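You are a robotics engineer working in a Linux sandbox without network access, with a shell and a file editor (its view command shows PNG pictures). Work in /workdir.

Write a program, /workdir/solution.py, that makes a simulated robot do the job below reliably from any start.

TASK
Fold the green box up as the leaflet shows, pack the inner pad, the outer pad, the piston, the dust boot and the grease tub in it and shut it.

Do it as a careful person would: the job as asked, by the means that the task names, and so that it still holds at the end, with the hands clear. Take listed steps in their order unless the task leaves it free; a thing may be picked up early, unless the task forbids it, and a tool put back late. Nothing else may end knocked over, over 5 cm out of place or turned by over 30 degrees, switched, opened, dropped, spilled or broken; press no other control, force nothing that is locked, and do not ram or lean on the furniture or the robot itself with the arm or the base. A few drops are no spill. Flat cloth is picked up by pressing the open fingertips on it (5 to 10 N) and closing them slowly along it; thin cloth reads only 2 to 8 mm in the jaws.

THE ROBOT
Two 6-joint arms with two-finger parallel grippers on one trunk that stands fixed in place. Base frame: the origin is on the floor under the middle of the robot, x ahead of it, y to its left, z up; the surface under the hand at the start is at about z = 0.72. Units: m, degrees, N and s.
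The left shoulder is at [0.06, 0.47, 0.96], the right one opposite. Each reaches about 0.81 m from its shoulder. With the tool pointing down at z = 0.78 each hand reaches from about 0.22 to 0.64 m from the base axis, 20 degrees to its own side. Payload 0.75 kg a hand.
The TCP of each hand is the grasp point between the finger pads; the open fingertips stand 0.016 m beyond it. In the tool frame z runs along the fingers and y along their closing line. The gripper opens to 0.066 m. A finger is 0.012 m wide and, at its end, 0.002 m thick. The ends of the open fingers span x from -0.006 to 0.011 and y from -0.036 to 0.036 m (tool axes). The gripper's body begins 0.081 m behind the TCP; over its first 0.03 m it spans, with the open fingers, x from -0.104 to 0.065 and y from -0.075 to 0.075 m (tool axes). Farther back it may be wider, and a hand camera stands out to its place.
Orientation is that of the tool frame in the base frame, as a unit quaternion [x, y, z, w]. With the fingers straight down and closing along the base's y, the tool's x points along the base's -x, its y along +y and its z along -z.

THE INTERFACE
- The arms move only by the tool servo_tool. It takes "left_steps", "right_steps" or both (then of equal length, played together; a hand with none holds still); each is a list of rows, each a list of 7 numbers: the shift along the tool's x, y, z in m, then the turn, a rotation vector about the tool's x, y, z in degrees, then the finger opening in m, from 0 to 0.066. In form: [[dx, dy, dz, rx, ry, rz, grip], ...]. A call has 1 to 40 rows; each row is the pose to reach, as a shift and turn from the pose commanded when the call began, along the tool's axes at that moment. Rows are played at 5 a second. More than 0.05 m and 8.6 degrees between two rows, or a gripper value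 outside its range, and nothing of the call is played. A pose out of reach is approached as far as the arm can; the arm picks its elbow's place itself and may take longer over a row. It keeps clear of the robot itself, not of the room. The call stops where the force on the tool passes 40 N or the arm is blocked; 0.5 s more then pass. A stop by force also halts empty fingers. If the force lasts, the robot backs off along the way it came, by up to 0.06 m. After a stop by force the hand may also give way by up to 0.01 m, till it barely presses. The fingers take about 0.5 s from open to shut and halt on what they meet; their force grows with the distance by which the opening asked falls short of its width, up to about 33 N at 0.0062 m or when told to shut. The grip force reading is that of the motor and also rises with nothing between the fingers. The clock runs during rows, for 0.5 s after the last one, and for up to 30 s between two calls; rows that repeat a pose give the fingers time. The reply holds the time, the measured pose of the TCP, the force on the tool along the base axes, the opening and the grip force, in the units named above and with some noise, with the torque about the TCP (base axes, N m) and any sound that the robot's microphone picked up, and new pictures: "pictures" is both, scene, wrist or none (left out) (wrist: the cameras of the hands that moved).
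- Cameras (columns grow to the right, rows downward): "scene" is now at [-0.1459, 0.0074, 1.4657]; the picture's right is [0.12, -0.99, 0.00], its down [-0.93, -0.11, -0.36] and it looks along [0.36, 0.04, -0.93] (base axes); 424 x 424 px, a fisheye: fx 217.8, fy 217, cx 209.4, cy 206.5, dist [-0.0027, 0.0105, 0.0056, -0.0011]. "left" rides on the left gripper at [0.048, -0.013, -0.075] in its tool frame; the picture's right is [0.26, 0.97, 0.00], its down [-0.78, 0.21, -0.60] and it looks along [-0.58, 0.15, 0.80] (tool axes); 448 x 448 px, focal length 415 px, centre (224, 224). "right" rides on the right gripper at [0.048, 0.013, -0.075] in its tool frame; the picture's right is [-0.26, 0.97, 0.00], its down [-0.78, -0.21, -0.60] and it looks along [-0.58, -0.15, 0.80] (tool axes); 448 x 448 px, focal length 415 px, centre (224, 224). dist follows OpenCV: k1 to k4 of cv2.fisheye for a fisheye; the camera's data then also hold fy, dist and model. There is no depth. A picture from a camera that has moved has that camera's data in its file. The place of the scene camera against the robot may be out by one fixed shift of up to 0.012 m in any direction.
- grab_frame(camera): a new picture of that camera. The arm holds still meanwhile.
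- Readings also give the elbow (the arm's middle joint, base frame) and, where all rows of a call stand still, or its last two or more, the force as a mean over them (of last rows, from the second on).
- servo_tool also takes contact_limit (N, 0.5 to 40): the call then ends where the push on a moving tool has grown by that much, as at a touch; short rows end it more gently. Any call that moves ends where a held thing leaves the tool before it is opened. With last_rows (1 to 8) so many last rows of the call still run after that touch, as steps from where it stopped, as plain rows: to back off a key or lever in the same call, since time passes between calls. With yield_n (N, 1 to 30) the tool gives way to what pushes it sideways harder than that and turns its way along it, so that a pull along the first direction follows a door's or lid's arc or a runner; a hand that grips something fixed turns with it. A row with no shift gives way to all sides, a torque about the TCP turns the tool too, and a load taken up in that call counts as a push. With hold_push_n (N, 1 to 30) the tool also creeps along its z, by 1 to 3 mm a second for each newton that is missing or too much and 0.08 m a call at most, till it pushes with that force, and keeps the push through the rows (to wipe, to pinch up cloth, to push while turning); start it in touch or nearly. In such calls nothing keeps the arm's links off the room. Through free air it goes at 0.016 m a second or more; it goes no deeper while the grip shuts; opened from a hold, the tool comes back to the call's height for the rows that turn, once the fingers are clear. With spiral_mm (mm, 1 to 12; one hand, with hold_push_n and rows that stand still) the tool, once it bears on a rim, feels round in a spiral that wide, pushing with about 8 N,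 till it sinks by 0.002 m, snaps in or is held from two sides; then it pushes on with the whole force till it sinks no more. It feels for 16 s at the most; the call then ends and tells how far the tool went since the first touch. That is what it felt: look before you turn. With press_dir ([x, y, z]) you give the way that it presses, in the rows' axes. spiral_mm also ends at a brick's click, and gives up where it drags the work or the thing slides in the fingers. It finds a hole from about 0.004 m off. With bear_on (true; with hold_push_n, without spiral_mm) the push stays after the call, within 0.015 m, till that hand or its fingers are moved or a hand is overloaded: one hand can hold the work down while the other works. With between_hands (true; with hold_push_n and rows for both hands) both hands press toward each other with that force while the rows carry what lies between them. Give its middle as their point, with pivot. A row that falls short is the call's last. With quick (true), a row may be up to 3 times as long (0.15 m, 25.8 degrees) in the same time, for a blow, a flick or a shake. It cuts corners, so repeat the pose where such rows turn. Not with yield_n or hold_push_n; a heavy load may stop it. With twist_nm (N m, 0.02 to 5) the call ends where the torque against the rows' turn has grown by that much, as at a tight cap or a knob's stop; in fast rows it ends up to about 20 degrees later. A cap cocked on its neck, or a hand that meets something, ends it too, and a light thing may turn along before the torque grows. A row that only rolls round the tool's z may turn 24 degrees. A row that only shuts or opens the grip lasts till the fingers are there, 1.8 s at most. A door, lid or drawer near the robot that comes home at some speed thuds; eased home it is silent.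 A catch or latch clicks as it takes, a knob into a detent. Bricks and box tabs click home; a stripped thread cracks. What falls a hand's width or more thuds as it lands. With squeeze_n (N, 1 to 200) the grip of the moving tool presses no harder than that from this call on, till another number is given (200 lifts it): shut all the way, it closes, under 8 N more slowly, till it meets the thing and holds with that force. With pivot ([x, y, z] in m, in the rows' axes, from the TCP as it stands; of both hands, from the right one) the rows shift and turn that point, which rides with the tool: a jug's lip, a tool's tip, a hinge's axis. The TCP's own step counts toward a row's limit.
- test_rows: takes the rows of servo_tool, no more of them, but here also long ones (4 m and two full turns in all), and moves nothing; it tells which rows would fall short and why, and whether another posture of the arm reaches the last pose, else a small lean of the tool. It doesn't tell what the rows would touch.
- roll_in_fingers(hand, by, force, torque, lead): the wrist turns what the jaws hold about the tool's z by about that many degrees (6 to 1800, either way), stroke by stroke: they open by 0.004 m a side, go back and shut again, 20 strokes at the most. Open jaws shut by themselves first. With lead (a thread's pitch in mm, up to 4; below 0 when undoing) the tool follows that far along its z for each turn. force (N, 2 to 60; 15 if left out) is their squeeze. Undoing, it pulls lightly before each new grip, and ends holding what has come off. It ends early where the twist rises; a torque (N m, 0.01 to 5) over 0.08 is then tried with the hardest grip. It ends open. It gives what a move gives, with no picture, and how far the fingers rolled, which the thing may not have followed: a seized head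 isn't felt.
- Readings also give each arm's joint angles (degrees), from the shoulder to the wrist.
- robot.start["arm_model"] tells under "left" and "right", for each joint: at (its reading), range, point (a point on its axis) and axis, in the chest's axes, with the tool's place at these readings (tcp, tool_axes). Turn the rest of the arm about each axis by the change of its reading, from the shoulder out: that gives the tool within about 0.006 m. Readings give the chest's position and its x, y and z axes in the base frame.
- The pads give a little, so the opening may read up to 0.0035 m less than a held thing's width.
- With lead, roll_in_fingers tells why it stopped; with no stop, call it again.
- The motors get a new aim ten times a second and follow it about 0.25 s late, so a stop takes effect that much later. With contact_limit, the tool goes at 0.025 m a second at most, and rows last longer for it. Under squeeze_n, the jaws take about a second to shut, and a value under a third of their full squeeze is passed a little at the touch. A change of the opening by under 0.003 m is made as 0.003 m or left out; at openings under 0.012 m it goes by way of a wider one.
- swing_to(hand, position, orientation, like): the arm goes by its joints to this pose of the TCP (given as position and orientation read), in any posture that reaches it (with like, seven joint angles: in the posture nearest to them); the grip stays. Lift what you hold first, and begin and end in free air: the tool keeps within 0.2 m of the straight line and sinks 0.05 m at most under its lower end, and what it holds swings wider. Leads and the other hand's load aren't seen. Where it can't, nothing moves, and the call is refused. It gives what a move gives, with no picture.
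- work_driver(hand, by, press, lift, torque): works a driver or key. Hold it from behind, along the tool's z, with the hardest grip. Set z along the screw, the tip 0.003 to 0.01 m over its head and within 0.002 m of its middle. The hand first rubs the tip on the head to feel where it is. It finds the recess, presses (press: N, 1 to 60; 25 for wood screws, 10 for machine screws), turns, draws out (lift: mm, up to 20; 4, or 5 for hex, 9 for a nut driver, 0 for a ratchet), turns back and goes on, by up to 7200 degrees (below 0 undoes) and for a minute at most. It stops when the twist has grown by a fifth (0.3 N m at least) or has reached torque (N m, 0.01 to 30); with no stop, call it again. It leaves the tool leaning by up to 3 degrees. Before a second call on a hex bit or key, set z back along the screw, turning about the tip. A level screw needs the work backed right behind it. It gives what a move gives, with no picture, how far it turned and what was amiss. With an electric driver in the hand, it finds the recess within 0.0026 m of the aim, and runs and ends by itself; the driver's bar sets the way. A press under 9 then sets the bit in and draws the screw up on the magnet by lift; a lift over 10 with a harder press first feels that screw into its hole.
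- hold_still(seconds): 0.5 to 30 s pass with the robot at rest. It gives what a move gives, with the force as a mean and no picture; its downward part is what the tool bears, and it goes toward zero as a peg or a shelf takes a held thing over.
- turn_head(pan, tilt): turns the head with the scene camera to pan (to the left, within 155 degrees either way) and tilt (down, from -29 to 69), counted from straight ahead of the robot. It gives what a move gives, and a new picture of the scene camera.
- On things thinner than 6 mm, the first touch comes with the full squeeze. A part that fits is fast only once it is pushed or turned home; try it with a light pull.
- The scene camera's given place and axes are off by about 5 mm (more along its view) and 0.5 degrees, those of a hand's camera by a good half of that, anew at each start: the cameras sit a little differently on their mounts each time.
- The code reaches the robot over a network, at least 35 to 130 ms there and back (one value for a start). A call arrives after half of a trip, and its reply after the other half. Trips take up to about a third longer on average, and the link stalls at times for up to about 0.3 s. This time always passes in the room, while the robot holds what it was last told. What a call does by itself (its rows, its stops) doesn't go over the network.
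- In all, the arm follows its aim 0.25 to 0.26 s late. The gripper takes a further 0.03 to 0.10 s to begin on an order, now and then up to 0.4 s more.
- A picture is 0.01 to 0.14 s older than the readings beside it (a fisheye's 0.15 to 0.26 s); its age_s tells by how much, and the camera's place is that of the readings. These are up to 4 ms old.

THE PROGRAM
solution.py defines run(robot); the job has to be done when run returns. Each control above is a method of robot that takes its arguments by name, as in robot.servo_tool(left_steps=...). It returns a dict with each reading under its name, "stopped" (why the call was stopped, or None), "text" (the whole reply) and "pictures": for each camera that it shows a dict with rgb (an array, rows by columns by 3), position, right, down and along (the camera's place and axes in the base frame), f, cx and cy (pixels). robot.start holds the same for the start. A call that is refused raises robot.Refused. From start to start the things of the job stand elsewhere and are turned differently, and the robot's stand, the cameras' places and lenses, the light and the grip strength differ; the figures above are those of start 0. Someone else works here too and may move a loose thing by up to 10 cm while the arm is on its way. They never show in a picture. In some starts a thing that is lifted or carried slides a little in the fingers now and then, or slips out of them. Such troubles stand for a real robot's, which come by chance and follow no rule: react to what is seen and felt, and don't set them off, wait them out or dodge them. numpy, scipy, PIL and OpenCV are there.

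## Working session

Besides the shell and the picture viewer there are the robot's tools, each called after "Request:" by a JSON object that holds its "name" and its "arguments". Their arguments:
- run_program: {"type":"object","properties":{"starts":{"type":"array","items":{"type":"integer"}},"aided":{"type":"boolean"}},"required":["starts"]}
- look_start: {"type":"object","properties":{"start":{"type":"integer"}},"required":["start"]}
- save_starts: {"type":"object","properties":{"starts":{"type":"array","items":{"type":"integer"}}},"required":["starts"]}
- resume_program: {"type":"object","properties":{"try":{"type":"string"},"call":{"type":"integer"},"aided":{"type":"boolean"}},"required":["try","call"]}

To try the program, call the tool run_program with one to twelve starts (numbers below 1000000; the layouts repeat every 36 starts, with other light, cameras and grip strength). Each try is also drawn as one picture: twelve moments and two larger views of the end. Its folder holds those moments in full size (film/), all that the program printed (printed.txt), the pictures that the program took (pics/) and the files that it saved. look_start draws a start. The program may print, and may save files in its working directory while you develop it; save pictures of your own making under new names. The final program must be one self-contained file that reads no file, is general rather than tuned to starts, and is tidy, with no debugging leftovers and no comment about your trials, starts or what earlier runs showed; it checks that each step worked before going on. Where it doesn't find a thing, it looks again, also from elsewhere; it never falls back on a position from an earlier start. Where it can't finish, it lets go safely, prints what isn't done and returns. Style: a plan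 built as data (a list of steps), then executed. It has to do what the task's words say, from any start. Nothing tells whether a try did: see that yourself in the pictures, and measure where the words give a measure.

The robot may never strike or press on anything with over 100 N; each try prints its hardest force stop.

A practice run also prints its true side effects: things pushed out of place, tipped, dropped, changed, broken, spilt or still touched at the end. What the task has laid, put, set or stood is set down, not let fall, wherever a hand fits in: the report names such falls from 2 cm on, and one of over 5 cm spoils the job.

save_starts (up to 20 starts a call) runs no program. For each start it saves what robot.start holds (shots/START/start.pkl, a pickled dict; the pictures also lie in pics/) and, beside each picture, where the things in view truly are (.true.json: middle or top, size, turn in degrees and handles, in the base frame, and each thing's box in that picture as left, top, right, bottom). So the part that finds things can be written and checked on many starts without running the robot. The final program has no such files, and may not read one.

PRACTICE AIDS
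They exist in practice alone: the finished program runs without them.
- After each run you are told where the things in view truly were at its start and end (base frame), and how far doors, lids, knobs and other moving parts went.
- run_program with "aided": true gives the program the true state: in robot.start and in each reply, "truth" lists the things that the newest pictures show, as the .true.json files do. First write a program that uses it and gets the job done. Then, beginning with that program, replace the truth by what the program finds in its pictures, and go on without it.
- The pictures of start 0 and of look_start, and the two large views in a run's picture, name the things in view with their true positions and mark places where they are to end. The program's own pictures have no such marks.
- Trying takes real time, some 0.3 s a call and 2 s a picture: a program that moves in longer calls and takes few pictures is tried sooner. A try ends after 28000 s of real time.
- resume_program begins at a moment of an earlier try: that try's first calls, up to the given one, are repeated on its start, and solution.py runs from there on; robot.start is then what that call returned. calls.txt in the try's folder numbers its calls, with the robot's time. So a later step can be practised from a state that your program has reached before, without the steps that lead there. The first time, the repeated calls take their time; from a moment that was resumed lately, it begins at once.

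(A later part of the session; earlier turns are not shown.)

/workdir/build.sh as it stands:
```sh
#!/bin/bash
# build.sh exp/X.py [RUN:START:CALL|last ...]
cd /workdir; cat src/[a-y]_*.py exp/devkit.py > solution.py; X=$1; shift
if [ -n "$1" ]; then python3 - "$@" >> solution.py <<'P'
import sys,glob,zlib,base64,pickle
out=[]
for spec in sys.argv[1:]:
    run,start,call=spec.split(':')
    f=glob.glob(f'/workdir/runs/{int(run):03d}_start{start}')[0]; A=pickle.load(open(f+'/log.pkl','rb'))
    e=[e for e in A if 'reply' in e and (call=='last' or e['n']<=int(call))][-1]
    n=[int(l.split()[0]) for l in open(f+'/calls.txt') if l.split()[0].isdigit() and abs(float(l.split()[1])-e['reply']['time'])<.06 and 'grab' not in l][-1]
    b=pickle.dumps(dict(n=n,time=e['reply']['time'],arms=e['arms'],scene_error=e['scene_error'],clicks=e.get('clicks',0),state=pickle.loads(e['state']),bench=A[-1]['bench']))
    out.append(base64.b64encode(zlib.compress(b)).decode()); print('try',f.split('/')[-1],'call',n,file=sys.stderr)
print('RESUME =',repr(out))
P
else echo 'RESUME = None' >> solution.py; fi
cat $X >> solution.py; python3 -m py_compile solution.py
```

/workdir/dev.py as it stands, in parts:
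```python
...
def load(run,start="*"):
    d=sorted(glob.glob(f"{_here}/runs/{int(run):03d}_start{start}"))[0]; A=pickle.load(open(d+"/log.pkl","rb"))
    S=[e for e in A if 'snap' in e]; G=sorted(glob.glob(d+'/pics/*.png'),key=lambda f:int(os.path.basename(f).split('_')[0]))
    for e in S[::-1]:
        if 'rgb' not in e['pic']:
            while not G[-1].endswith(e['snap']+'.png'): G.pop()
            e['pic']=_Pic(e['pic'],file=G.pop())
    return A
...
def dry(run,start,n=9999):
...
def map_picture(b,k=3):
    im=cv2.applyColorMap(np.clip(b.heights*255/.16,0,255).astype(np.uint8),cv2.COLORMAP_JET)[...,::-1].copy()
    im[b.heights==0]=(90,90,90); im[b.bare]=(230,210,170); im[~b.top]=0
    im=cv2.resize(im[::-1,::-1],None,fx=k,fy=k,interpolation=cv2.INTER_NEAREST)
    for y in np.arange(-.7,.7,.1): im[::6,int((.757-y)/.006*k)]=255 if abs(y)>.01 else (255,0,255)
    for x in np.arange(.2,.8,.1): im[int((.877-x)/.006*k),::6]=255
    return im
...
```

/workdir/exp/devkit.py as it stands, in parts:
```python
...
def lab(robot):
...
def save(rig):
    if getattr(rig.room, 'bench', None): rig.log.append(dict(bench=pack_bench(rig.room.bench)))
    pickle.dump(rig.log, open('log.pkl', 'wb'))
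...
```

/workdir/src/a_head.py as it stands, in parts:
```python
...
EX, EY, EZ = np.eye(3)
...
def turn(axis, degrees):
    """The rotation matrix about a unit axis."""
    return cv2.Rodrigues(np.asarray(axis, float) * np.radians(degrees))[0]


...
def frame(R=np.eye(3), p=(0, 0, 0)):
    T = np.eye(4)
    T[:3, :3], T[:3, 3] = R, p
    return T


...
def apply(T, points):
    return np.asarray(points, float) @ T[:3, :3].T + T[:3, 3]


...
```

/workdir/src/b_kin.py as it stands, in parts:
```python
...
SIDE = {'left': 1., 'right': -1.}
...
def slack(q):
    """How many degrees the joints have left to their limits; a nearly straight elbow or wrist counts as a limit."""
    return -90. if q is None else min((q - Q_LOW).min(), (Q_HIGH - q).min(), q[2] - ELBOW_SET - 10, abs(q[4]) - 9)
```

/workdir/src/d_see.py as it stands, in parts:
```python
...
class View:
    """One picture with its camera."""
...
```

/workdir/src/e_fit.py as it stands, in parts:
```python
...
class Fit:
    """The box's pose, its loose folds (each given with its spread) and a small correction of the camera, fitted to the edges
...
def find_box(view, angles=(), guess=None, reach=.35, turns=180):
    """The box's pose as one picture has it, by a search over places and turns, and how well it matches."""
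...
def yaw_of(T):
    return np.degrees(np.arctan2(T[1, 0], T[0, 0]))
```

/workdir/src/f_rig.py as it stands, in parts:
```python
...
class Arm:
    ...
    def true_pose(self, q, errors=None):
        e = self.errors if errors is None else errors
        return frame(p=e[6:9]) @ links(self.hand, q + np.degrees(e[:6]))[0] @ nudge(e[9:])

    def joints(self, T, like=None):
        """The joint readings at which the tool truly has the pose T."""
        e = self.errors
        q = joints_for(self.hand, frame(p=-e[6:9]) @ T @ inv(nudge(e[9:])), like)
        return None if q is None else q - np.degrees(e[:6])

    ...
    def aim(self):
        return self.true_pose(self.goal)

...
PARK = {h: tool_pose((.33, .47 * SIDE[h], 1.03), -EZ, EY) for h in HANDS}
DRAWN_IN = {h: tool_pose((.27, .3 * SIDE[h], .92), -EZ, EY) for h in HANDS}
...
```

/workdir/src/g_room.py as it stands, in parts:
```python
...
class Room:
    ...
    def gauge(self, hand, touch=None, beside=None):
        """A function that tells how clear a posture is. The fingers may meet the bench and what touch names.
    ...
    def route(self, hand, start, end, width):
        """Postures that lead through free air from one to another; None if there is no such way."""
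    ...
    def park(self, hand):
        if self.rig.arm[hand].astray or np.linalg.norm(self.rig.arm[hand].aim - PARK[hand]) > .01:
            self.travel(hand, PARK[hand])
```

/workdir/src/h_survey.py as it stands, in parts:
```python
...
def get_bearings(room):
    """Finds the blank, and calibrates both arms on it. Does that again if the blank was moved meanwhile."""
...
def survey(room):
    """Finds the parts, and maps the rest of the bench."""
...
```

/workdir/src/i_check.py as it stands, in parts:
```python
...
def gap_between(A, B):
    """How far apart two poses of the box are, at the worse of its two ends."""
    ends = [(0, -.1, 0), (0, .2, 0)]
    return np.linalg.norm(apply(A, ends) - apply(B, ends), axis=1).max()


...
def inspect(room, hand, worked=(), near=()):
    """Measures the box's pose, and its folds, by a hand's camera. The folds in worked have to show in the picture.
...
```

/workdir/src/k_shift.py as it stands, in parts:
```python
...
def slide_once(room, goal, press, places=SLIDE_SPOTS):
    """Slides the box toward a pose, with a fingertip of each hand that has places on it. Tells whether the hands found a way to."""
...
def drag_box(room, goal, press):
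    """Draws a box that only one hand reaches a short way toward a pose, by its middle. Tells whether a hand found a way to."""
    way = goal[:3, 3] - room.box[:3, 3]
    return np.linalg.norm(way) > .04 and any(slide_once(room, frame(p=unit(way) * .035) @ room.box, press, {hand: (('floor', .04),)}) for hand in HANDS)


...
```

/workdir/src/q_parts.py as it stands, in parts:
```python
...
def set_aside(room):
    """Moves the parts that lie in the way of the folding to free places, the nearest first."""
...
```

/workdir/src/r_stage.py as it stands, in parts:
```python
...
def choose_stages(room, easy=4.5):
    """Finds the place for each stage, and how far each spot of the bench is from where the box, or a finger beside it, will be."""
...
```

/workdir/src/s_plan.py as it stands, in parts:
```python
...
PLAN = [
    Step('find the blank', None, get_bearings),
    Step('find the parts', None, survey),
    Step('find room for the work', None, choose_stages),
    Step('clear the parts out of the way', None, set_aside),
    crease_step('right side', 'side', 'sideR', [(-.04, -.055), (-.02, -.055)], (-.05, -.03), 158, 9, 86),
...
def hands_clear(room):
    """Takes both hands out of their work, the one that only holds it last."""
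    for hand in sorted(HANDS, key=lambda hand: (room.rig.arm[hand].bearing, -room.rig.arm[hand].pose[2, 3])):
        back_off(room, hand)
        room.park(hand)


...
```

```bash
cd /workdir; grep -h "drag\|RESULT\|Error\|Trouble" runs/079_*/out.txt
```

```text
drag inner pad right z [ 0.  0. -1.] [ 0.413 -0.142] -> [ 0.438 -0.142]
RESULT inner pad asked [25.  0.] got [-60.  58.] turn -3
drag outer pad right z [ 0.  0. -1.] [ 0.337 -0.195] -> [ 0.431 -0.161]
RESULT outer pad asked [94. 34.] got [99. 36.] turn 1
drag inner pad right z [ 0.26  0.34 -0.91] [ 0.354 -0.083] -> [ 0.33  -0.092]
RESULT inner pad asked [-23.  -9.] got [-22.  -8.] turn 1
drag outer pad right z [ 0.33  0.27 -0.91] [ 0.436 -0.159] -> [ 0.432 -0.134]
RESULT outer pad asked [-4. 25.] got [ 1. 25.] turn -1
drag inner pad right z [ 0.  0. -1.] [ 0.358 -0.076] -> [ 0.363 -0.051]
RESULT inner pad asked [ 4. 25.] got [ 8. 24.] turn -1
drag outer pad right z [ 0.33  0.26 -0.91] [ 0.574 -0.071] -> [ 0.498 -0.135]
RESULT outer pad asked [-77. -64.] got [-74. -64.] turn 2
drag inner pad right z [ 0.25  0.34 -0.91] [ 0.366 -0.052] -> [ 0.343 -0.044]
RESULT inner pad asked [-23.   9.] got [-25.   9.] turn 0
drag outer pad right z [ 0.34  0.26 -0.91] [ 0.5   -0.135] -> [ 0.477 -0.127]
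RESULT outer pad asked [-23.   9.] got [-21.   9.] turn 0
```

```bash
cd /workdir && cat > /tmp/seq.py <<'E'
import sys,glob
from PIL import Image, ImageDraw
key=lambda n:int(n.split('/')[-1].split('_')[0])
rows=[]
W=Image.new('RGB',(200*8,150*6))
for r,(s,lo) in enumerate((('1024',0),('1039',0),('1010',0))):
    fs=[f for f in sorted(glob.glob(f'/workdir/runs/078_start{s}/pics/*scene.png'),key=key)][3:19]
    for i,f in enumerate(fs):
        m=Image.open(f).crop((110,70,310,220)); ImageDraw.Draw(m).text((2,2),s+' '+str(key(f)),fill='red')
        W.paste(m,(200*(i%8),150*(2*r+i//8)))
W.save('/tmp/v1.png')
E
python3 /tmp/seq.py; grep -h -A14 "^== 4" runs/075_start103/out.txt runs/074_start38/out.txt | cut -c1-140 | grep -v "^--" | head -40
```

```text
== 4 fold the right side up | call 151 t 383
head 0.49 110 109 0.92 4
slide {'right': [2.0, 4.0], 'left': [-1.0, -2.0]}
slide {'right': [3.0, 4.0], 'left': [-2.0, -1.0]}
slide {'right': [3.0, 4.0], 'left': [-2.0, -1.0]}
163  fit 120 0.90 moved -4 2 8.6 err -0 3 -0.4  | 
165  fit 174 0.85 moved -3 -2 0.4 err -4 1 -0.0  | 
head 0.6 142 142 0.87 5
slide {'right': [5.0, -0.0], 'left': [0.0, -1.0]}
slide {'right': [6.0, 0.0], 'left': [-0.0, -1.0]}
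slide {'right': [-0.0, 4.0], 'left': [-1.0, -1.0]}
177  fit 128 0.90 moved 3 3 1.5 err -1 3 -0.1  | 
pair right [-0.01  0.41 -0.91]
head 0.62 159 160 0.87 4
183  fit 155 0.90 moved 0 -2 0.3 err -1 1 0.3 sideR -0(0) | 
== 4 fold the right side up | call 110 t 237
head 0.43 108 106 0.86 3
slide {'left': [-3.0, -4.0], 'right': [-1.0, 3.0]}
slide {'left': [-3.0, -3.0], 'right': [-0.0, 3.0]}
slide {'left': [-3.0, -3.0], 'right': [1.0, 4.0]}
122  fit 222 0.90 moved -1 4 12.3 err 8 -1 -0.1  | 
124  fit 174 0.97 moved 0 -0 -0.1 err 8 -1 -0.2  | 
head 0.73 147 147 0.94 8
slide {'left': [1.0, -0.0], 'right': [3.0, -0.0]}
slide {'left': [-0.0, 0.0], 'right': [3.0, -0.0]}
slide {'left': [-1.0, 0.0], 'right': [3.0, -0.0]}
136  fit 161 0.91 moved 8 1 3.9 err 8 0 -0.2  | 
head 0.78 173 174 0.91 8
slide {'left': [-1.0, -1.0], 'right': [2.0, -1.0]}
slide {'left': [-2.0, -1.0], 'right': [3.0, -1.0]}
```

View /tmp/v1.png

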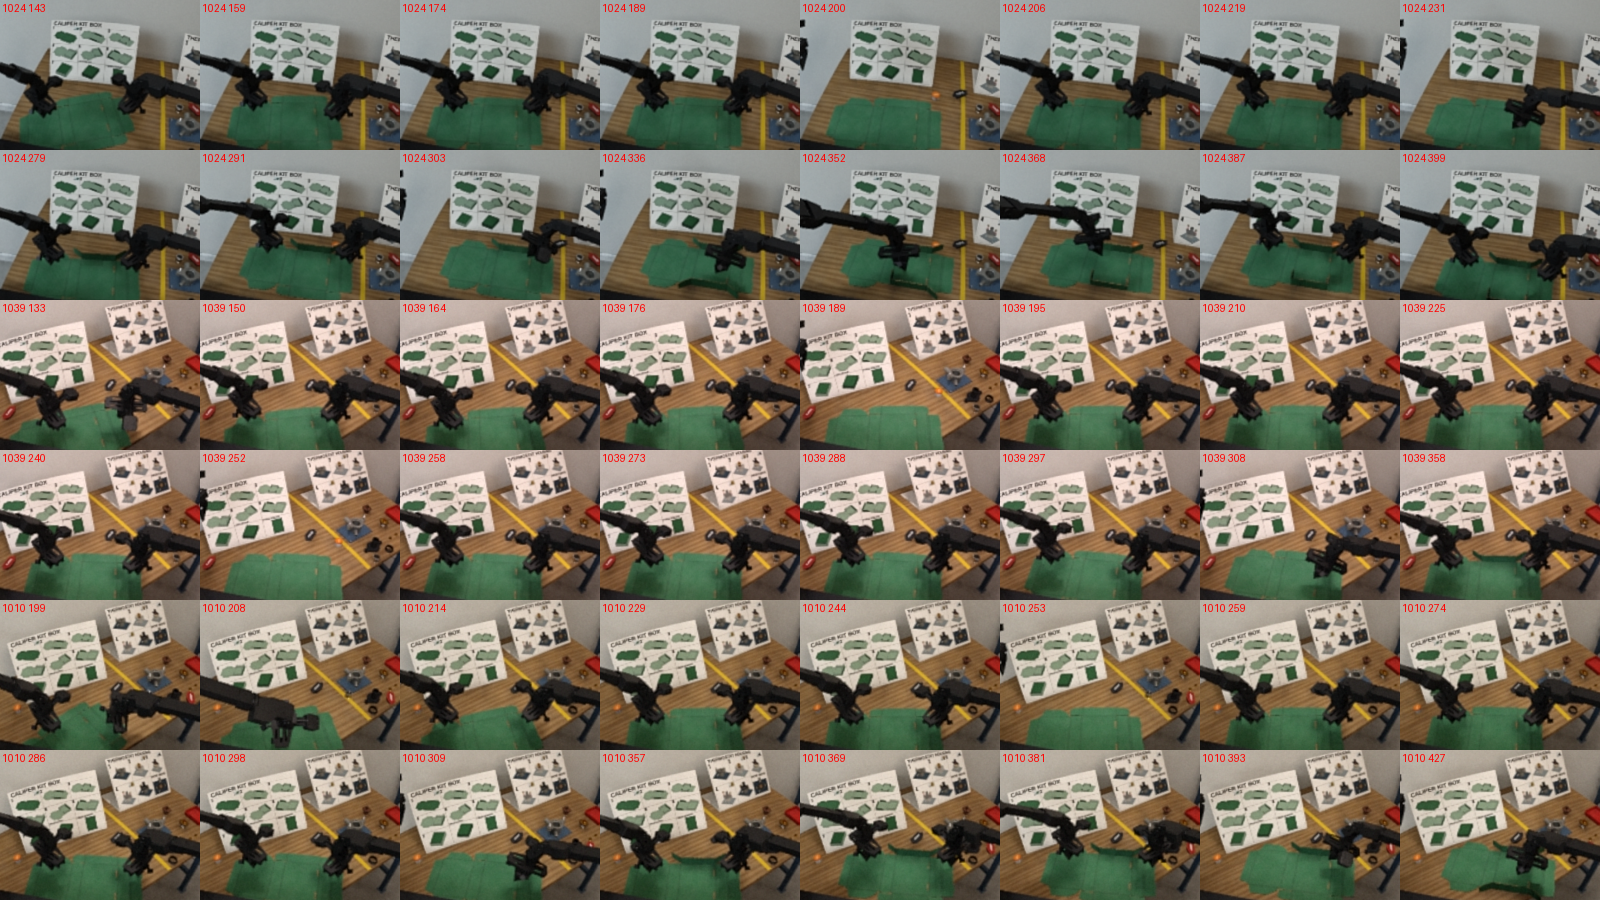

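```bash
cd /workdir && cat runs/078_start1039/pics/150_scene.json | head -c 700; echo; grep -n "def gap_between" -A5 src/*.py | cut -c1-200; sed -n 1,30p src/d_see.py | cut -c1-170; grep -n "def track" -A32 src/f_rig.py | cut -c1-190
```

```text
{"position": [-0.131, 0.0135, 1.4788], "right": [0.174, -0.9847, 0.0], "down": [-0.8347, -0.1475, -0.5306], "along": [0.5225, 0.0923, -0.8476], "f": 217.8, "cx": 209.4, "cy": 206.5, "fy": 217.0, "dist": [-0.0027, 0.0105, 0.0056, -0.0011], "model": "fisheye", "age_s": 0.237}
src/i_check.py:25:def gap_between(A, B):
src/i_check.py-26-    """How far apart two poses of the box are, at the worse of its two ends."""
src/i_check.py-27-    ends = [(0, -.1, 0), (0, .2, 0)]
src/i_check.py-28-    return np.linalg.norm(apply(A, ends) - apply(B, ends), axis=1).max()
src/i_check.py-29-
src/i_check.py-30-
# ---------------------------------------------------------------- pictures

class View:
    """One picture with its camera."""

    def __init__(self, picture, pose=None):
        self.rgb, self.tint = np.array(picture['rgb'], np.uint8), np.zeros(2)
        self.pose = frame(np.array([picture[k] for k in ('right', 'down', 'along')]).T, picture['position']) if pose is None else pose
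        self.focal = vec(picture['f'], picture.get('fy', picture['f']))
        self.centre = vec(picture['cx'], picture['cy']) - .5
        self.dist = np.asarray(picture['dist'], float) if picture.get('model') == 'fisheye' else None
        r, g, b = self.channels()
        self.light = (r + g + b) / 3
        self.green = np.clip(np.minimum(g - (r + b) / 2, g - r + .3 * self.light), 0, None)
        self.share = self.green / (self.light + 8)
        self.hidden = np.zeros(self.light.shape, np.float32)

    def channels(self):
        return cv2.split(cv2.GaussianBlur(self.rgb.astype(np.float32), (0, 0), .7))

    def pixels(self, P):
        """Where points, given in camera axes, lie in the picture."""
        if self.dist is None:
            return P[..., :2] / np.maximum(P[..., 2:], 1e-3) * self.focal + self.centre
        r = np.maximum(np.linalg.norm(P[..., :2], axis=-1, keepdims=True), 1e-9)
        t = np.arctan2(r, P[..., 2:])
        return P[..., :2] / r * t * np.polyval([*self.dist[::-1], 1], t * t) * self.focal + self.centre

    def rays(self, uv):
        """The directions, in camera axes, of these pixels."""
150:    def track(self, hand, joints, grip=None, force=None, after=()):
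151-        """The commands that take the joints through these readings, after some that are still to be sent."""
152-        arm = self.arm[hand]
153-        grips = np.broadcast_to(arm.grip if grip is None else grip, len(joints))
154-        forces = np.broadcast_to(np.zeros(3) if force is None else force, (len(joints), 3))
155-        rows, last, held = [], after[-1][0] if after else arm.command, arm.goal.copy()
156-        for q, grip, force in zip(joints, grips, forces):
157-            moved = np.abs(q - held) > .12
158-            arm.way, held = np.where(moved, np.sign(q - held), arm.way), np.where(moved, q, held)
159-            T = links(hand, q + arm.ahead(q) + arm.push(q, force))[0]
160-            rows += between(last, T, grip)
161-            last = T
162-        arm.goal, arm.bearing = joints[-1], forces[-1].any()
163-        return rows
164-
165-    def line(self, hand, poses, step=.025):
166-        """Joint readings along straight lines through these true poses."""
167-        arm = self.arm[hand]
168-        A, joints = arm.aim, [arm.goal]
169-        for B in poses:
170-            n = int(max(np.linalg.norm(B[:3, 3] - A[:3, 3]) / step, np.degrees(np.linalg.norm(rotvec(A[:3, :3].T @ B[:3, :3]))) / min(6.5, step * 500))) + 1
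171-            for k in range(1, n + 1):
172-                joints.append(arm.joints(blend(A, B, k / n), joints[-1]))
173-                if slack(joints[-1]) < -1:
174-                    raise Trouble(f'the {hand} hand cannot reach {B[:3, 3].round(3)}')
175-            A = B
176-        return joints[1:]
177-
178-    def sweep(self, hand, q):
179-        """Joint readings along a straight line in the joints."""
180-        start = self.arm[hand].goal
181-        poses = [links(hand, start + (q - start) * s)[0] for s in np.linspace(0, 1, 13)]
182-        cost = max(max(np.linalg.norm(B[:3, 3] - A[:3, 3]) / .04, np.degrees(np.linalg.norm(rotvec(A[:3, :3].T @ B[:3, :3]))) / 7.5)
```

```bash
cd /workdir && cat > /tmp/t3.py <<'E'
import sys; sys.path.insert(0,'/workdir')
from dev import *
key=lambda n:int(n.split('/')[-1].split('_')[0])
for s,lo,hi in (('1039',130,300),('1024',140,222),('1010',195,300),('1041',100,300)):
    out=[]
    for f in sorted(glob.glob(f'/workdir/runs/078_start{s}/pics/*scene.png'),key=key):
        if lo<=key(f)<=hi:
            p=json.load(open(f[:-3]+'json')); p['rgb']=cv2.imread(f)[...,::-1]; v=View(p)
            v.hidden=((v.light<60)&(v.share<.1)).astype(np.float32)
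            pose,m=find_box(v); pose=Fit(v,pose,box_spread=(.02,5),camera_spread=(1e-4,.01)).pose
            out.append('%d:(%.0f %.0f %.1f)'%(key(f),*pose[:2,3]*1000,yaw_of(pose)))
    print(s,*out)
E
python3 /tmp/t3.py; for f in runs/07[45]_*/out.txt; do echo -n "$(echo $f | cut -d/ -f2 | sed 's/start//'): "; sed -n '/^== 4/,/^pair/p' $f | grep "fit" | sed 's/.*moved \(.*\) err.*/[\1]/' | tr '\n' ' '; echo; done | cut -c1-200
```

```text
1039 133:(332 167 25.5) 150:(332 105 18.0) 164:(337 97 15.8) 176:(343 104 14.0) 189:(348 102 10.7) 195:(349 104 10.7) 210:(351 107 9.3) 225:(354 103 9.9) 240:(360 107 6.8) 252:(359 103 5.8) 258:(359 105 6.0) 273:(363 106 5.2) 288:(367 107 4.7) 297:(369 106 2.6)
1024 143:(409 153 22.6) 159:(410 109 10.3) 174:(396 105 6.7) 189:(396 104 5.0) 200:(387 105 3.8) 206:(387 105 3.8) 219:(388 102 2.6)
1010 199:(321 173 50.8) 208:(327 113 24.3) 214:(327 113 24.7) 229:(338 99 11.1) 244:(335 101 9.7) 253:(342 99 9.3) 259:(341 100 9.7) 274:(345 99 6.4) 286:(352 101 4.6) 298:(359 101 2.3)
1041 144:(470 221 26.3) 153:(451 194 25.7) 168:(394 103 5.8) 181:(388 98 3.9) 192:(384 97 3.5) 198:(384 97 3.3) 211:(383 98 3.1) 224:(378 100 2.1) 236:(373 98 0.5) 268:(363 102 5.8) 281:(366 100 6.2) 293:(423 51 0.9)
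074_38: [-1 4 12.3] [0 -0 -0.1] [8 1 3.9] [6 1 1.5] 
074_39: [12 -1 -1.1] [1 -0 -0.2] 
074_43: [-5 -0 -3.3] [1 0 -0.5] 
074_57: [-4 -42 1.8] [7 1 -0.8] [6 1 7.7] [10 -2 3.5] [10 2 2.4] 
074_60: [17 5 5.2] [12 1 3.3] [7 -2 2.3] 
074_64: [22 4 6.2] [-0 1 -0.0] [14 -1 4.2] [7 0 1.9] 
074_66: [4 7 -4.6] [1 -1 -0.6] 
074_68: [6 1 -2.3] [3 -2 -1.1] 
074_69: [-1 -1 -0.2] [-0 -1 0.1] [0 1 -0.2] [-0 0 -0.0] [1 0 0.1] 
074_71: [2 1 -0.6] 
075_103: [-4 2 8.6] [-3 -2 0.4] [3 3 1.5] 
075_105: 
075_74: 
075_77: [11 5 -0.2] [2 -2 -0.6] 
075_81: 
075_90: [-8 -1 -7.2] [-1 0 -2.1] 
075_91: 
075_93: [-15 8 15.4] [0 1 -0.4] [-7 1 5.6] [-8 -0 2.2] [-2 0 1.1] 
075_94: [20 -0 7.8] [-0 1 0.1] [14 0 4.2] [11 0 3.5] [9 -0 2.9] 
075_95: [5 -2 -3.0] [4 1 -0.9] 
075_99: [13 22 -0.9] [2 1 -0.2] 
```

```bash
cd /workdir && cat > exp/slide1.py <<'E'
def run(robot):
    import contextlib, traceback
    with open('out.txt', 'w', buffering=1) as out, contextlib.redirect_stdout(out):
        rig, room = lab(robot)
        try:
            full = PLAN[:]
            get_bearings(room); survey(room); choose_stages(room)
            for _ in range(4):
                try: set_aside(room); break
                except Trouble as e: print(e); hands_clear(room)
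            goal = room.stages['side']
            def once(goal, press):
                a = room.box
                ok = slide_once(room, goal, press) or drag_box(room, goal, press)
                room.park('right'); inspect(room, 'left', near=('floor',))
                ends = [(0, -.15, 0), (0, .18, 0)]
                print('RESULT press', press, 'asked', ((apply(goal, ends) - apply(a, ends))[:, :2] * 1000).round().ravel(), 'left over', ((apply(goal, ends) - apply(room.box, ends))[:, :2] * 1000).round().ravel(), 'gap', round(gap_between(room.box, goal) * 1000), 'call', robot.n if hasattr(robot, 'n') else rig.robot.n)
            for press in (10.5, 14, 17, 17):
                if gap_between(room.box, goal) > .006: once(goal, press)
            for press in (17, 14):
                once(goal @ frame(turn(EZ, 7)), press); once(goal, press)
            hands_clear(room)
        except Exception as e:
            traceback.print_exc(file=out)
        save(rig)
E
./build.sh exp/slide1.py
```

```text
(no output)
```

Request:
{"name": "run_program", "arguments": {"starts": [1039,1024,1010], "aided": true}}

```text
start 1039: the program ran to its end; ended at 181 s after 94 calls; force stops 0; side effects: none; picture: runs/080_start1039/film.png
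truly, at the start (base frame, m): green box middle [0.312, 0.169, 0.721], turned 26.0 degrees; inner pad middle [0.517, -0.068, 0.728], turned 132.0 degrees; green box inside top [0.311, 0.171, 0.723], turned 26.0 degrees; outer pad middle [0.61, 0.105, 0.728], turned -16.0 degrees; piston middle [0.448, -0.086, 0.733], turned -106.0 degrees; dust boot middle [0.539, 0.022, 0.728], turned 14.0 degrees; grease tub middle [0.587, -0.034, 0.732], turned 7.0 degrees; green box inner wall middle [0.38, 0.03, 0.721], turned to 0.0 degrees (shut 90.0, open 0.0); green box wall top middle [0.368, 0.054, 0.721], turned to -0.0 degrees (shut 90.0, open 0.0); coolant outlet middle [0.605, -0.205, 0.749], turned -45.0 degrees; green box left front ear middle [0.244, 0.022, 0.721], turned to -0.0 degrees (shut 90.0, open 0.0); green box front wall middle [0.356, 0.079, 0.721], turned to -0.0 degrees (shut 90.0, open 0.0); green box back wall middle [0.267, 0.26, 0.721], turned to -0.0 degrees (shut 90.0, open 0.0); green box left side middle [0.199, 0.114, 0.721], turned to 0.0 degrees (shut 90.0, open 0.0); green box right side middle [0.425, 0.225, 0.721], turned to 0.0 degrees (shut 90.0, open 0.0); green box right front ear middle [0.47, 0.133, 0.721], turned to -0.0 degrees (shut 90.0, open 0.0)
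truly, at the end (base frame, m): green box middle [0.312, 0.169, 0.722], turned 26.0 degrees; inner pad middle [0.335, 0.544, 0.728], turned 120.0 degrees; green box inside top [0.311, 0.171, 0.723], turned 26.0 degrees; outer pad middle [0.61, 0.105, 0.728], turned -16.0 degrees; piston middle [0.532, -0.213, 0.733], turned 163.0 degrees; dust boot middle [0.539, 0.022, 0.728], turned 14.0 degrees; grease tub middle [0.587, -0.034, 0.732], turned 7.0 degrees; green box right lid wing middle [0.328, 0.399, 0.722], turned to 0.2 degrees (shut 90.0, open 0.0); green box lid flap middle [0.185, 0.427, 0.721], turned to 0.0 degrees (shut 90.0, open 0.0); green box lid middle [0.225, 0.346, 0.721], turned to 0.0 degrees (shut 90.0, open 0.0); green box right back ear middle [0.38, 0.315, 0.722], turned to 0.0 degrees (shut 90.0, open 0.0); green box back wall middle [0.267, 0.26, 0.721], turned to -0.0 degrees (shut 90.0, open 0.0); leaflet middle [0.609, 0.416, 0.853], turned -60.0 degrees; green box right side middle [0.425, 0.225, 0.722], turned to 0.0 degrees (shut 90.0, open 0.0); green box right front ear middle [0.47, 0.133, 0.721], turned to -0.0 degrees (shut 90.0, open 0.0)
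truly, parts that move: green box inner wall turns from 90 (shut) to 0 (open) degrees: 0 at the start, 0 to 0.1 on the way, 0 at the end; green box wall top turns from 90 (shut) to 0 (open) degrees: -0 at the start, -0 to 0.1 on the way, 0 at the end; green box left front ear turns from 90 (shut) to 0 (open) degrees: -0 at the start, -0 to 0.1 on the way, 0.1 at the end; green box front wall turns from 90 (shut) to 0 (open) degrees: -0 at the start, -0.1 to -0 on the way, -0 at the end; green box back wall turns from 90 (shut) to 0 (open) degrees: -0 at the start, -0 to -0 on the way, -0 at the end; green box left side turns from 90 (shut) to 0 (open) degrees: 0 at the start, 0 to 0 on the way, -0 at the end; green box right side turns from 90 (shut) to 0 (open) degrees: 0 at the start, 0 to 0.2 on the way, 0 at the end; green box right front ear turns from 90 (shut) to 0 (open) degrees: -0 at the start, -0.1 to -0 on the way, -0 at the end

start 1024: the program ran to its end; ended at 447 s after 224 calls; force stops 1, the hardest at 40 N; side effects: none; picture: runs/080_start1024/film.png
truly, at the start (base frame, m): green box middle [0.396, 0.156, 0.721], turned 23.0 degrees; inner pad middle [0.329, -0.075, 0.728], turned -90.0 degrees; green box inside top [0.395, 0.158, 0.723], turned 23.0 degrees; outer pad middle [0.554, -0.136, 0.728], turned -56.0 degrees; piston middle [0.266, -0.084, 0.733], turned -75.0 degrees; dust boot middle [0.461, -0.078, 0.728], turned -53.0 degrees; grease tub middle [0.565, -0.031, 0.732], turned -68.0 degrees; green box back wall middle [0.357, 0.249, 0.721], turned to -0.0 degrees (shut 90.0, open 0.0); green box right back ear middle [0.472, 0.297, 0.721], turned to 0.0 degrees (shut 90.0, open 0.0); coolant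 outlet middle [0.283, -0.273, 0.749], turned -90.0 degrees; green box right side middle [0.512, 0.205, 0.721], turned to 0.0 degrees (shut 90.0, open 0.0); green box right lid wing middle [0.424, 0.384, 0.721], turned to 0.0 degrees (shut 90.0, open 0.0); green box lid middle [0.319, 0.337, 0.721], turned to 0.0 degrees (shut 90.0, open 0.0); green box front wall middle [0.435, 0.063, 0.721], turned to -0.0 degrees (shut 90.0, open 0.0); green box right front ear middle [0.552, 0.111, 0.721], turned to -0.0 degrees (shut 90.0, open 0.0); green box left back ear middle [0.241, 0.199, 0.721], turned to 0.0 degrees (shut 90.0, open 0.0)
truly, at the end (base frame, m): green box middle [0.369, 0.106, 0.722], turned 2.0 degrees; inner pad middle [0.547, -0.349, 0.728], turned 45.0 degrees; green box inside top [0.369, 0.108, 0.723], turned 2.0 degrees; outer pad middle [0.571, -0.225, 0.728], turned -60.0 degrees; piston middle [0.522, -0.274, 0.733], turned 139.0 degrees; dust boot middle [0.544, -0.536, 0.728], turned -24.0 degrees; grease tub middle [0.565, -0.031, 0.732], turned -68.0 degrees; new thermostat middle [0.368, -0.443, 0.745], turned -90.0 degrees; green box lid flap middle [0.36, 0.393, 0.722], turned to 0.5 degrees (shut 90.0, open 0.0); scrap tray middle [0.378, -0.593, 0.735], turned -90.0 degrees; rusty thermostat middle [0.498, -0.443, 0.745], turned -90.0 degrees; green box lid middle [0.363, 0.302, 0.721], turned to 0.0 degrees (shut 90.0, open 0.0); coolant outlet middle [0.283, -0.273, 0.749], turned -90.0 degrees; green box left lid wing middle [0.248, 0.302, 0.722], turned to 0.6 degrees (shut 90.0, open 0.0); green box right lid wing middle [0.478, 0.309, 0.722], turned to 0.5 degrees (shut 90.0, open 0.0); green box back wall middle [0.366, 0.207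, 0.722], turned to -0.1 degrees (shut 90.0, open 0.0)
truly, parts that move: green box back wall turns from 90 (shut) to 0 (open) degrees: -0 at the start, -0.1 to -0 on the way, -0.1 at the end; green box right back ear turns from 90 (shut) to 0 (open) degrees: 0 at the start, 0 to 0.2 on the way, 0.2 at the end; green box right side turns from 90 (shut) to 0 (open) degrees: 0 at the start, 0 to 0.1 on the way, 0.1 at the end; green box right lid wing turns from 90 (shut) to 0 (open) degrees: 0 at the start, 0 to 0.5 on the way, 0.5 at the end; green box lid turns from 90 (shut) to 0 (open) degrees: 0 at the start, 0 to 0.1 on the way, 0 at the end; green box front wall turns from 90 (shut) to 0 (open) degrees: -0 at the start, -0.1 to -0 on the way, -0 at the end; green box right front ear turns from 90 (shut) to 0 (open) degrees: -0 at the start, -0 to -0 on the way, 0 at the end; green box left back ear turns from 90 (shut) to 0 (open) degrees: 0 at the start, 0 to 0.2 on the way, 0.2 at the end

start 1010: the program ran to its end; ended at 463 s after 237 calls; force stops 0; side effects: none; picture: runs/080_start1010/film.png
truly, at the start (base frame, m): green box middle [0.308, 0.183, 0.721], turned 51.0 degrees; inner pad middle [0.478, -0.07, 0.728], turned 57.0 degrees; green box inside top [0.306, 0.184, 0.723], turned 51.0 degrees; outer pad middle [0.608, 0.072, 0.728], turned 152.0 degrees; piston middle [0.592, -0.079, 0.733], turned -5.0 degrees; dust boot middle [0.515, -0.148, 0.728], turned -23.0 degrees; grease tub middle [0.533, 0.032, 0.732], turned -35.0 degrees; green box right side middle [0.388, 0.28, 0.721], turned to 0.0 degrees (shut 90.0, open 0.0); green box right front ear middle [0.467, 0.214, 0.721], turned to -0.0 degrees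 (shut 90.0, open 0.0); green box front wall middle [0.386, 0.119, 0.721], turned to -0.0 degrees (shut 90.0, open 0.0); green box wall top middle [0.407, 0.101, 0.721], turned to -0.0 degrees (shut 90.0, open 0.0); green box right back ear middle [0.31, 0.343, 0.721], turned to 0.0 degrees (shut 90.0, open 0.0); leaflet middle [0.64, 0.36, 0.853], turned -56.0 degrees; green box inner wall middle [0.427, 0.084, 0.721], turned to -0.0 degrees (shut 90.0, open 0.0); green box back wall middle [0.23, 0.247, 0.721], turned to -0.0 degrees (shut 90.0, open 0.0); green box left front ear middle [0.307, 0.021, 0.721], turned to -0.0 degrees (shut 90.0, open 0.0)
truly, at the end (base frame, m): green box middle [0.357, 0.111, 0.722], turned 2.0 degrees; inner pad middle [0.612, -0.283, 0.728], turned 15.0 degrees; green box inside top [0.357, 0.113, 0.723], turned 2.0 degrees; outer pad middle [0.608, 0.072, 0.728], turned 152.0 degrees; piston middle [0.592, -0.079, 0.733], turned -5.0 degrees; dust boot middle [0.539, -0.223, 0.728], turned 97.0 degrees; grease tub middle [0.414, 0.51, 0.732], turned 25.0 degrees; green box lid flap middle [0.349, 0.398, 0.722], turned to 0.3 degrees (shut 90.0, open 0.0); green box lid middle [0.352, 0.307, 0.721], turned to 0.0 degrees (shut 90.0, open 0.0); green box left lid wing middle [0.236, 0.307, 0.722], turned to 0.3 degrees (shut 90.0, open 0.0); green box right lid wing middle [0.467, 0.313, 0.722], turned to 0.3 degrees (shut 90.0, open 0.0); leaflet middle [0.64, 0.36, 0.853], turned -56.0 degrees; green box back wall middle [0.354, 0.212, 0.722], turned to -0.0 degrees (shut 90.0, open 0.0); green box left back ear middle [0.229, 0.207, 0.722], turned to 0.1 degrees (shut 90.0, open 0.0); green box right back ear middle [0.48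, 0.215, 0.722], turned to 0.2 degrees (shut 90.0, open 0.0)
truly, parts that move: green box right side turns from 90 (shut) to 0 (open) degrees: 0 at the start, 0 to 0.2 on the way, 0.2 at the end; green box right front ear turns from 90 (shut) to 0 (open) degrees: -0 at the start, -0 to -0 on the way, 0 at the end; green box front wall turns from 90 (shut) to 0 (open) degrees: -0 at the start, -0.1 to -0 on the way, -0 at the end; green box wall top turns from 90 (shut) to 0 (open) degrees: -0 at the start, -0.1 to 0.3 on the way, -0.1 at the end; green box right back ear turns from 90 (shut) to 0 (open) degrees: 0 at the start, 0 to 0.2 on the way, 0.2 at the end; green box inner wall turns from 90 (shut) to 0 (open) degrees: -0 at the start, -0 to 0.2 on the way, 0.1 at the end; green box back wall turns from 90 (shut) to 0 (open) degrees: -0 at the start, -0 to -0 on the way, -0 at the end; green box left front ear turns from 90 (shut) to 0 (open) degrees: -0 at the start, -0 to -0 on the way, 0 at the end
```

```bash
cd /workdir; for f in runs/080_*/out.txt; do echo $f; grep -h "RESULT\|Error\|Trouble" $f; done
```

```text
runs/080_start1010/out.txt
RESULT press 10.5 asked [ -70. -125.  183.   -8.] left over [-25. -14.  55.  -5.] gap 60 call <function Robot.__getattr__.<locals>.call at 0x7faf9dc03c40>
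RESULT press 14 asked [-25. -14.  55.  -5.] left over [-5. -0.  6. -0.] gap 6 call <function Robot.__getattr__.<locals>.call at 0x7faf8952a8e0>
RESULT press 17 asked [-5. -0.  6. -0.] left over [ 2.  1. -3.  1.] gap 3 call <function Robot.__getattr__.<locals>.call at 0x7faf8952b380>
RESULT press 17 asked [ 20.   2. -25.  -0.] left over [ 3.  3. -8.  2.] gap 9 call <function Robot.__getattr__.<locals>.call at 0x7faf8952ae80>
RESULT press 17 asked [-15.   2.  14.   3.] left over [-1.  0. -1.  0.] gap 1 call <function Robot.__getattr__.<locals>.call at 0x7faf8952a980>
RESULT press 14 asked [ 17.   1. -23.  -1.] left over [ 1.  1. -5.  0.] gap 5 call <function Robot.__getattr__.<locals>.call at 0x7faf8952bb00>
RESULT press 14 asked [-18.  -0.  17.   1.] left over [-7. -0. -1. -0.] gap 6 call <function Robot.__getattr__.<locals>.call at 0x7faf8952aac0>
runs/080_start1024/out.txt
RESULT press 10.5 asked [-92. -60.  38. -33.] left over [-71.  -9.  -2.  -1.] gap 61 call <function Robot.__getattr__.<locals>.call at 0x7fd3bef29f80>
RESULT press 14 asked [-71.  -9.  -2.  -1.] left over [-41.  -0.  -1.   2.] gap 35 call <function Robot.__getattr__.<locals>.call at 0x7fd3bef2bd80>
RESULT press 17 asked [-41.  -0.  -1.   2.] left over [-22.  -3.  -1.  -2.] gap 19 call <function Robot.__getattr__.<locals>.call at 0x7fd3beecd580>
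RESULT press 17 asked [-22.  -3.  -1.  -2.] left over [-14.   2.  -1.   2.] gap 12 call <function Robot.__getattr__.<locals>.call at 0x7fd3beecd580>
RESULT press 17 asked [  4.   3. -23.   1.] left over [-1. -1. -7. -2.] gap 8 call <function Robot.__getattr__.<locals>.call at 0x7fd3beecd580>
RESULT press 17 asked [-19.  -2.  15.  -0.] left over [-15.  -2.  10.  -1.] gap 12 call <function Robot.__getattr__.<locals>.call at 0x7fd3beecd580>
RESULT press 14 asked [  4.  -1. -12.  -2.] left over [-2.  2. -4.  2.] gap 5 call <function Robot.__getattr__.<locals>.call at 0x7fd3beecd580>
RESULT press 14 asked [-20.   1.  18.   4.] left over [-13.   2.  -1.   2.] gap 11 call <function Robot.__getattr__.<locals>.call at 0x7fd3beecd580>
runs/080_start1039/out.txt
    raise Trouble(f'the {hand} hand finds no free way')
<run_path>.Trouble: the left hand finds no free way
    except Trouble as e: print(e); hands_clear(room)
    raise Trouble(f'the {hand} hand finds no free way')
<run_path>.Trouble: the left hand finds no free way
```

```bash
cd /workdir && tail -42 runs/080_start1039/out.txt | cut -c1-200; grep -n -i "stop\|force" runs/080_start1024/out.txt | cut -c1-200 | head; grep -n -i "stop\|force" runs/080_start1024/calls.txt | head -3
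```

```text
the left hand was stopped on its way
inner pad left cost 1.00 z [ 0.  0. -1.] [0.449 0.105] -> [0.34  0.544] 120
look inner pad 0.98 [-1.   2.4]
86 grip       tip 93 -116 2.0 miss -0.9 -0.3 -0.9 F -1 6 7 w 39.4 g 19 |  | 312 169 722 y26 t0
87 up         tip 91 -115 43.3 miss -2.4 0.2 -4.6 F 0 2 -10 w 39.7 g 20 |  | 312 169 722 y26 t0
90 down       tip 188 324 1.2 miss -2.6 -0.1 -1.7 F -9 1 7 w 39.7 g 20 |  | 312 169 722 y26 t0
put inner pad 0.95 (array([-1. , -0.4]), 0)
the left hand finds no free way
Traceback (most recent call last):
  File "solution.py", line 2800, in run
    try: set_aside(room); break
         ~~~~~~~~~^^^^^^
  File "solution.py", line 2533, in set_aside
    move = move_to_bench(room, name, room.work_area)
  File "solution.py", line 2432, in move_to_bench
    return choose_move(room, name, {hand: places(hand) for hand in HANDS}, .045, limit)[1]
           ~~~~~~~~~~~^^^^^^^^^^^^^^^^^^^^^^^^^^^^^^^^^^^^^^^^^^^^^^^^^^^^^^^^^^^^^^^^^
  File "solution.py", line 2298, in choose_move
    room.park(hand)
    ~~~~~~~~~^^^^^^
  File "solution.py", line 1197, in park
    self.travel(hand, PARK[hand])
    ~~~~~~~~~~~^^^^^^^^^^^^^^^^^^
  File "solution.py", line 1189, in travel
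    raise Trouble(f'the {hand} hand finds no free way')
<run_path>.Trouble: the left hand finds no free way

During handling of the above exception, another exception occurred:

Traceback (most recent call last):
  File "solution.py", line 2801, in run
    except Trouble as e: print(e); hands_clear(room)
                                   ~~~~~~~~~~~^^^^^^
  File "solution.py", line 2683, in hands_clear
    room.park(hand)
    ~~~~~~~~~^^^^^^
  File "solution.py", line 1197, in park
    self.travel(hand, PARK[hand])
    ~~~~~~~~~~~^^^^^^^^^^^^^^^^^^
  File "solution.py", line 1189, in travel
    raise Trouble(f'the {hand} hand finds no free way')
<run_path>.Trouble: the left hand finds no free way
68:stopped: stopped in row 10 (left hand): the force on the tool passed its limit at 40 N (the readings are from after the stop); the commanded pose is now the measured one []
```

View /workdir/runs/080_start1039/film.png

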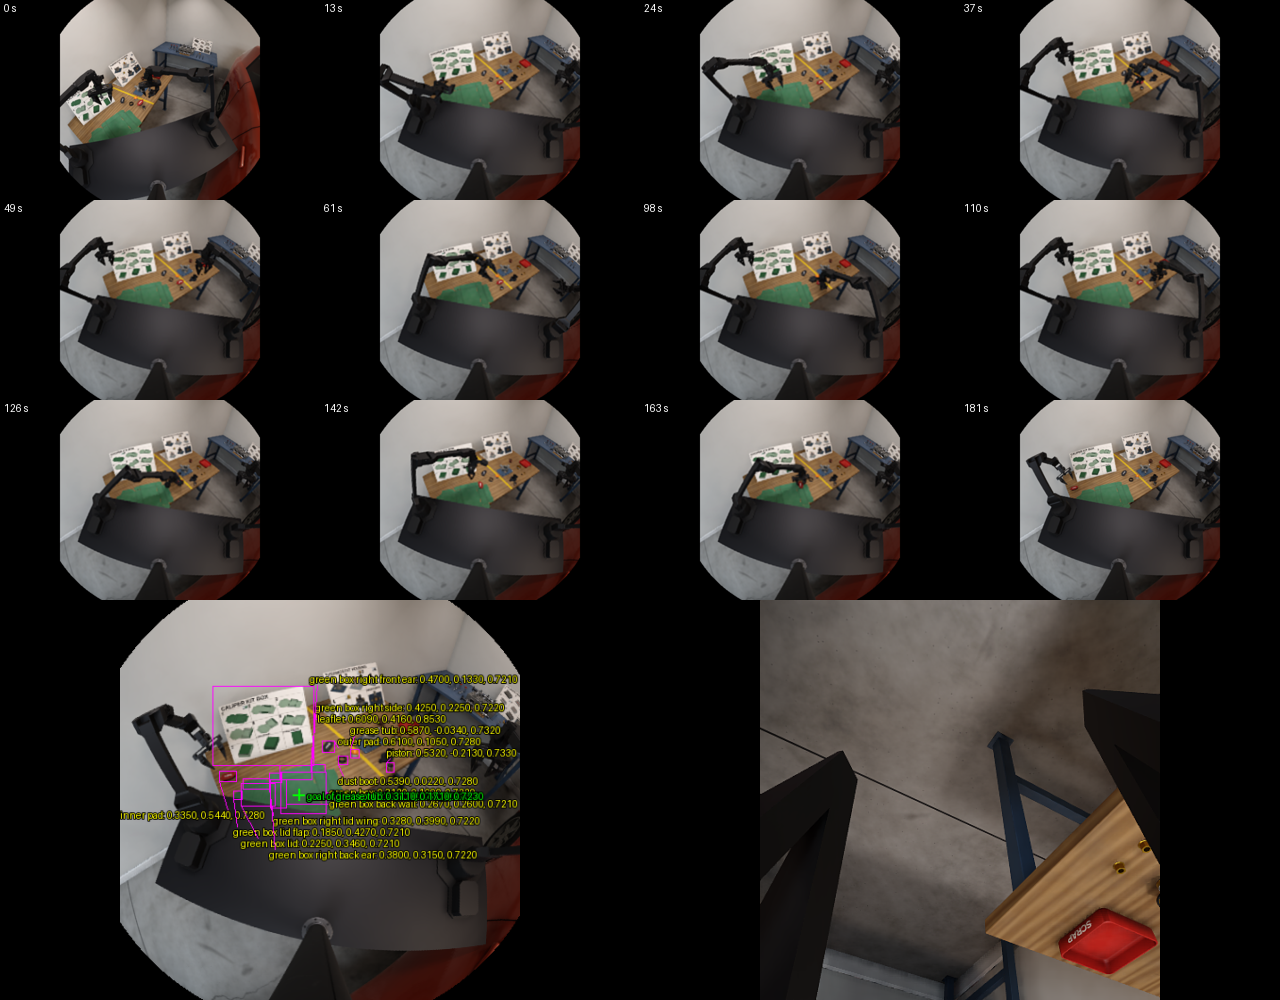

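```bash
cd /workdir && cat > /tmp/t4.py <<'E'
import sys; sys.path.insert(0,'/workdir')
from dev import *
rig,room=dry(80,1039); hand='left'; arm=rig.arm[hand]
print(arm.goal.round(),arm.q.round(),arm.aim[:3,3],arm.aim[:3,2],arm.width,arm.grip,arm.astray)
start,end=arm.goal,arm.joints(PARK[hand]); cl=room.gauge(hand); w=max(arm.grip,arm.width)
print(end.round(),cl(start,w),cl(end,w))
def lifted(q,height): return arm.joints(frame(p=(0,SIDE[hand]*height[1],height[0]))@arm.true_pose(q),q)
def prof(route): return [round(1000*min(cl(a+(b-a)*s,w) for s in np.linspace(0,1,12))) for a,b in zip(route,route[1:])]
print(prof([start,end]))
for via in ([], *([np.r_[arm.joints(pose)[:5], (start[5] + end[5]) / 2]] for pose in (PARK[hand], DRAWN_IN[hand]))):
    for height in ((.04, 0), (.06, .05), (.1, .02), (.1, .1), (.16, .08), (.14, .18)):
        r=[start, lifted(start, height), *via, lifted(end, height), end]; print(height,[round(slack(q)) for q in r[1:]],prof(r))
cv2.imwrite('/tmp/v1.png',map_picture(room.bench,4)[...,::-1])
print(DRAWN_IN[hand][:3,3])
E
python3 /tmp/t4.py; grep -n "def look_from" -A16 src/*.py | cut -c1-190; sed -n 60,72p runs/080_start1024/out.txt | cut -c1-170; grep -n "stopped" runs/080_start1039/out.txt | cut -c1-220
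```

```text
[-28.  14. 122.  19.  71.   3.] [-28.  15. 121.  19.  72.   3.] [0.321 0.536 0.851] [-0.204 -0.483 -0.852] 0.0659 0.066 False
[  1. -16. 110.  -1.  87.   1.] 0.032056272945542155 0.03127587637247918
[-28]
(0.04, 0) [48, 32, 39] [31, -28, 31]
(0.06, 0.05) [41, 28, 39] [27, -23, 7]
(0.1, 0.02) [36, 20, 39] [26, -27, 21]
(0.1, 0.1) [30, 20, 39] [23, -6, -12]
(0.16, 0.08) [21, 8, 39] [20, -16, -9]
(0.14, 0.18) [17, 11, 39] [18, 48, -25]
(0.04, 0) [48, 39, 32, 39] [31, -23, 30, 31]
(0.06, 0.05) [41, 39, 28, 39] [27, -23, 7, 7]
(0.1, 0.02) [36, 39, 20, 39] [26, -20, 21, 21]
(0.1, 0.1) [30, 39, 20, 39] [23, -28, -12, -12]
(0.16, 0.08) [21, 39, 8, 39] [20, -24, -9, -9]
(0.14, 0.18) [17, 39, 11, 39] [18, -29, -26, -25]
(0.04, 0) [48, 52, 32, 39] [31, -17, 31, 31]
(0.06, 0.05) [41, 52, 28, 39] [27, -29, 7, 7]
(0.1, 0.02) [36, 52, 20, 39] [26, -19, 22, 21]
(0.1, 0.1) [30, 52, 20, 39] [23, -29, -14, -12]
(0.16, 0.08) [21, 52, 8, 39] [20, -29, -7, -9]
(0.14, 0.18) [17, 52, 11, 39] [18, -34, -29, -25]
[0.273 0.3   0.936]
src/h_survey.py:24:def look_from(room, hand, options):
src/h_survey.py-25-    """A picture from the best of some poses, each given with a cost; None if the hand gets to none of them."""
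src/h_survey.py-26-    stroke = room.choose(hand, [(cost, [Way(pose, WIDE)]) for cost, pose in options], None, room=.025)[1]
src/h_survey.py-27-    if stroke is None:
src/h_survey.py-28-        return None
src/h_survey.py-29-    try:
src/h_survey.py-30-        room.travel(hand, stroke[0].pose, WIDE)
src/h_survey.py-31-    except Trouble:
src/h_survey.py-32-        return None
src/h_survey.py-33-    return room.rig.look(hand)
src/h_survey.py-34-
src/h_survey.py-35-
src/h_survey.py-36-def look_at(room, hand, eye, target, roll=0):
src/h_survey.py-37-    """A picture of a point from about a place, with the wrist rolled about so far."""
src/h_survey.py-38-    arm, options = room.rig.arm[hand], []
src/h_survey.py-39-    if room.rig.arm[OTHER[hand]].aim[1, 3] * SIDE[hand] > -.3:
src/h_survey.py-40-        room.park(OTHER[hand])
RESULT press 17 asked [-22.  -3.  -1.  -2.] left over [-14.   2.  -1.   2.] gap 12 call <function Robot.__getattr__.<locals>.call at 0x7fd3beecd580>
head 0.79 168 168 0.88 3
slide {'right': [-1.0, 0.0], 'left': [4.0, -4.0]}
slide {'right': [-1.0, 0.0], 'left': [4.0, -4.0]}
slide {'right': [-1.0, 0.0], 'left': [4.0, -4.0]}
187  fit 199 0.90 moved 4 1 -1.1 err -2 2 -0.1  | 
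RESULT press 17 asked [  4.   3. -23.   1.] left over [-1. -1. -7. -2.] gap 8 call <function Robot.__getattr__.<locals>.call at 0x7fd3beecd580>
head 0.77 162 162 0.91 4
stopped: stopped in row 10 (left hand): the force on the tool passed its limit at 40 N (the readings are from after the stop); the commanded pose is now the measured one 
slide {'right': [0.0, 0.0], 'left': [0.0, 0.0]}
199  fit 191 0.88 moved -0 0 -1.0 err -2 2 -0.0  | 
RESULT press 17 asked [-19.  -2.  15.  -0.] left over [-15.  -2.  10.  -1.] gap 12 call <function Robot.__getattr__.<locals>.call at 0x7fd3beecd580>
head 0.77 163 164 0.91 2
18:stopped: stopped in row 11 (left hand): the held thing left the tool; the commanded pose is now the measured one []
19:the left hand was stopped on its way
```

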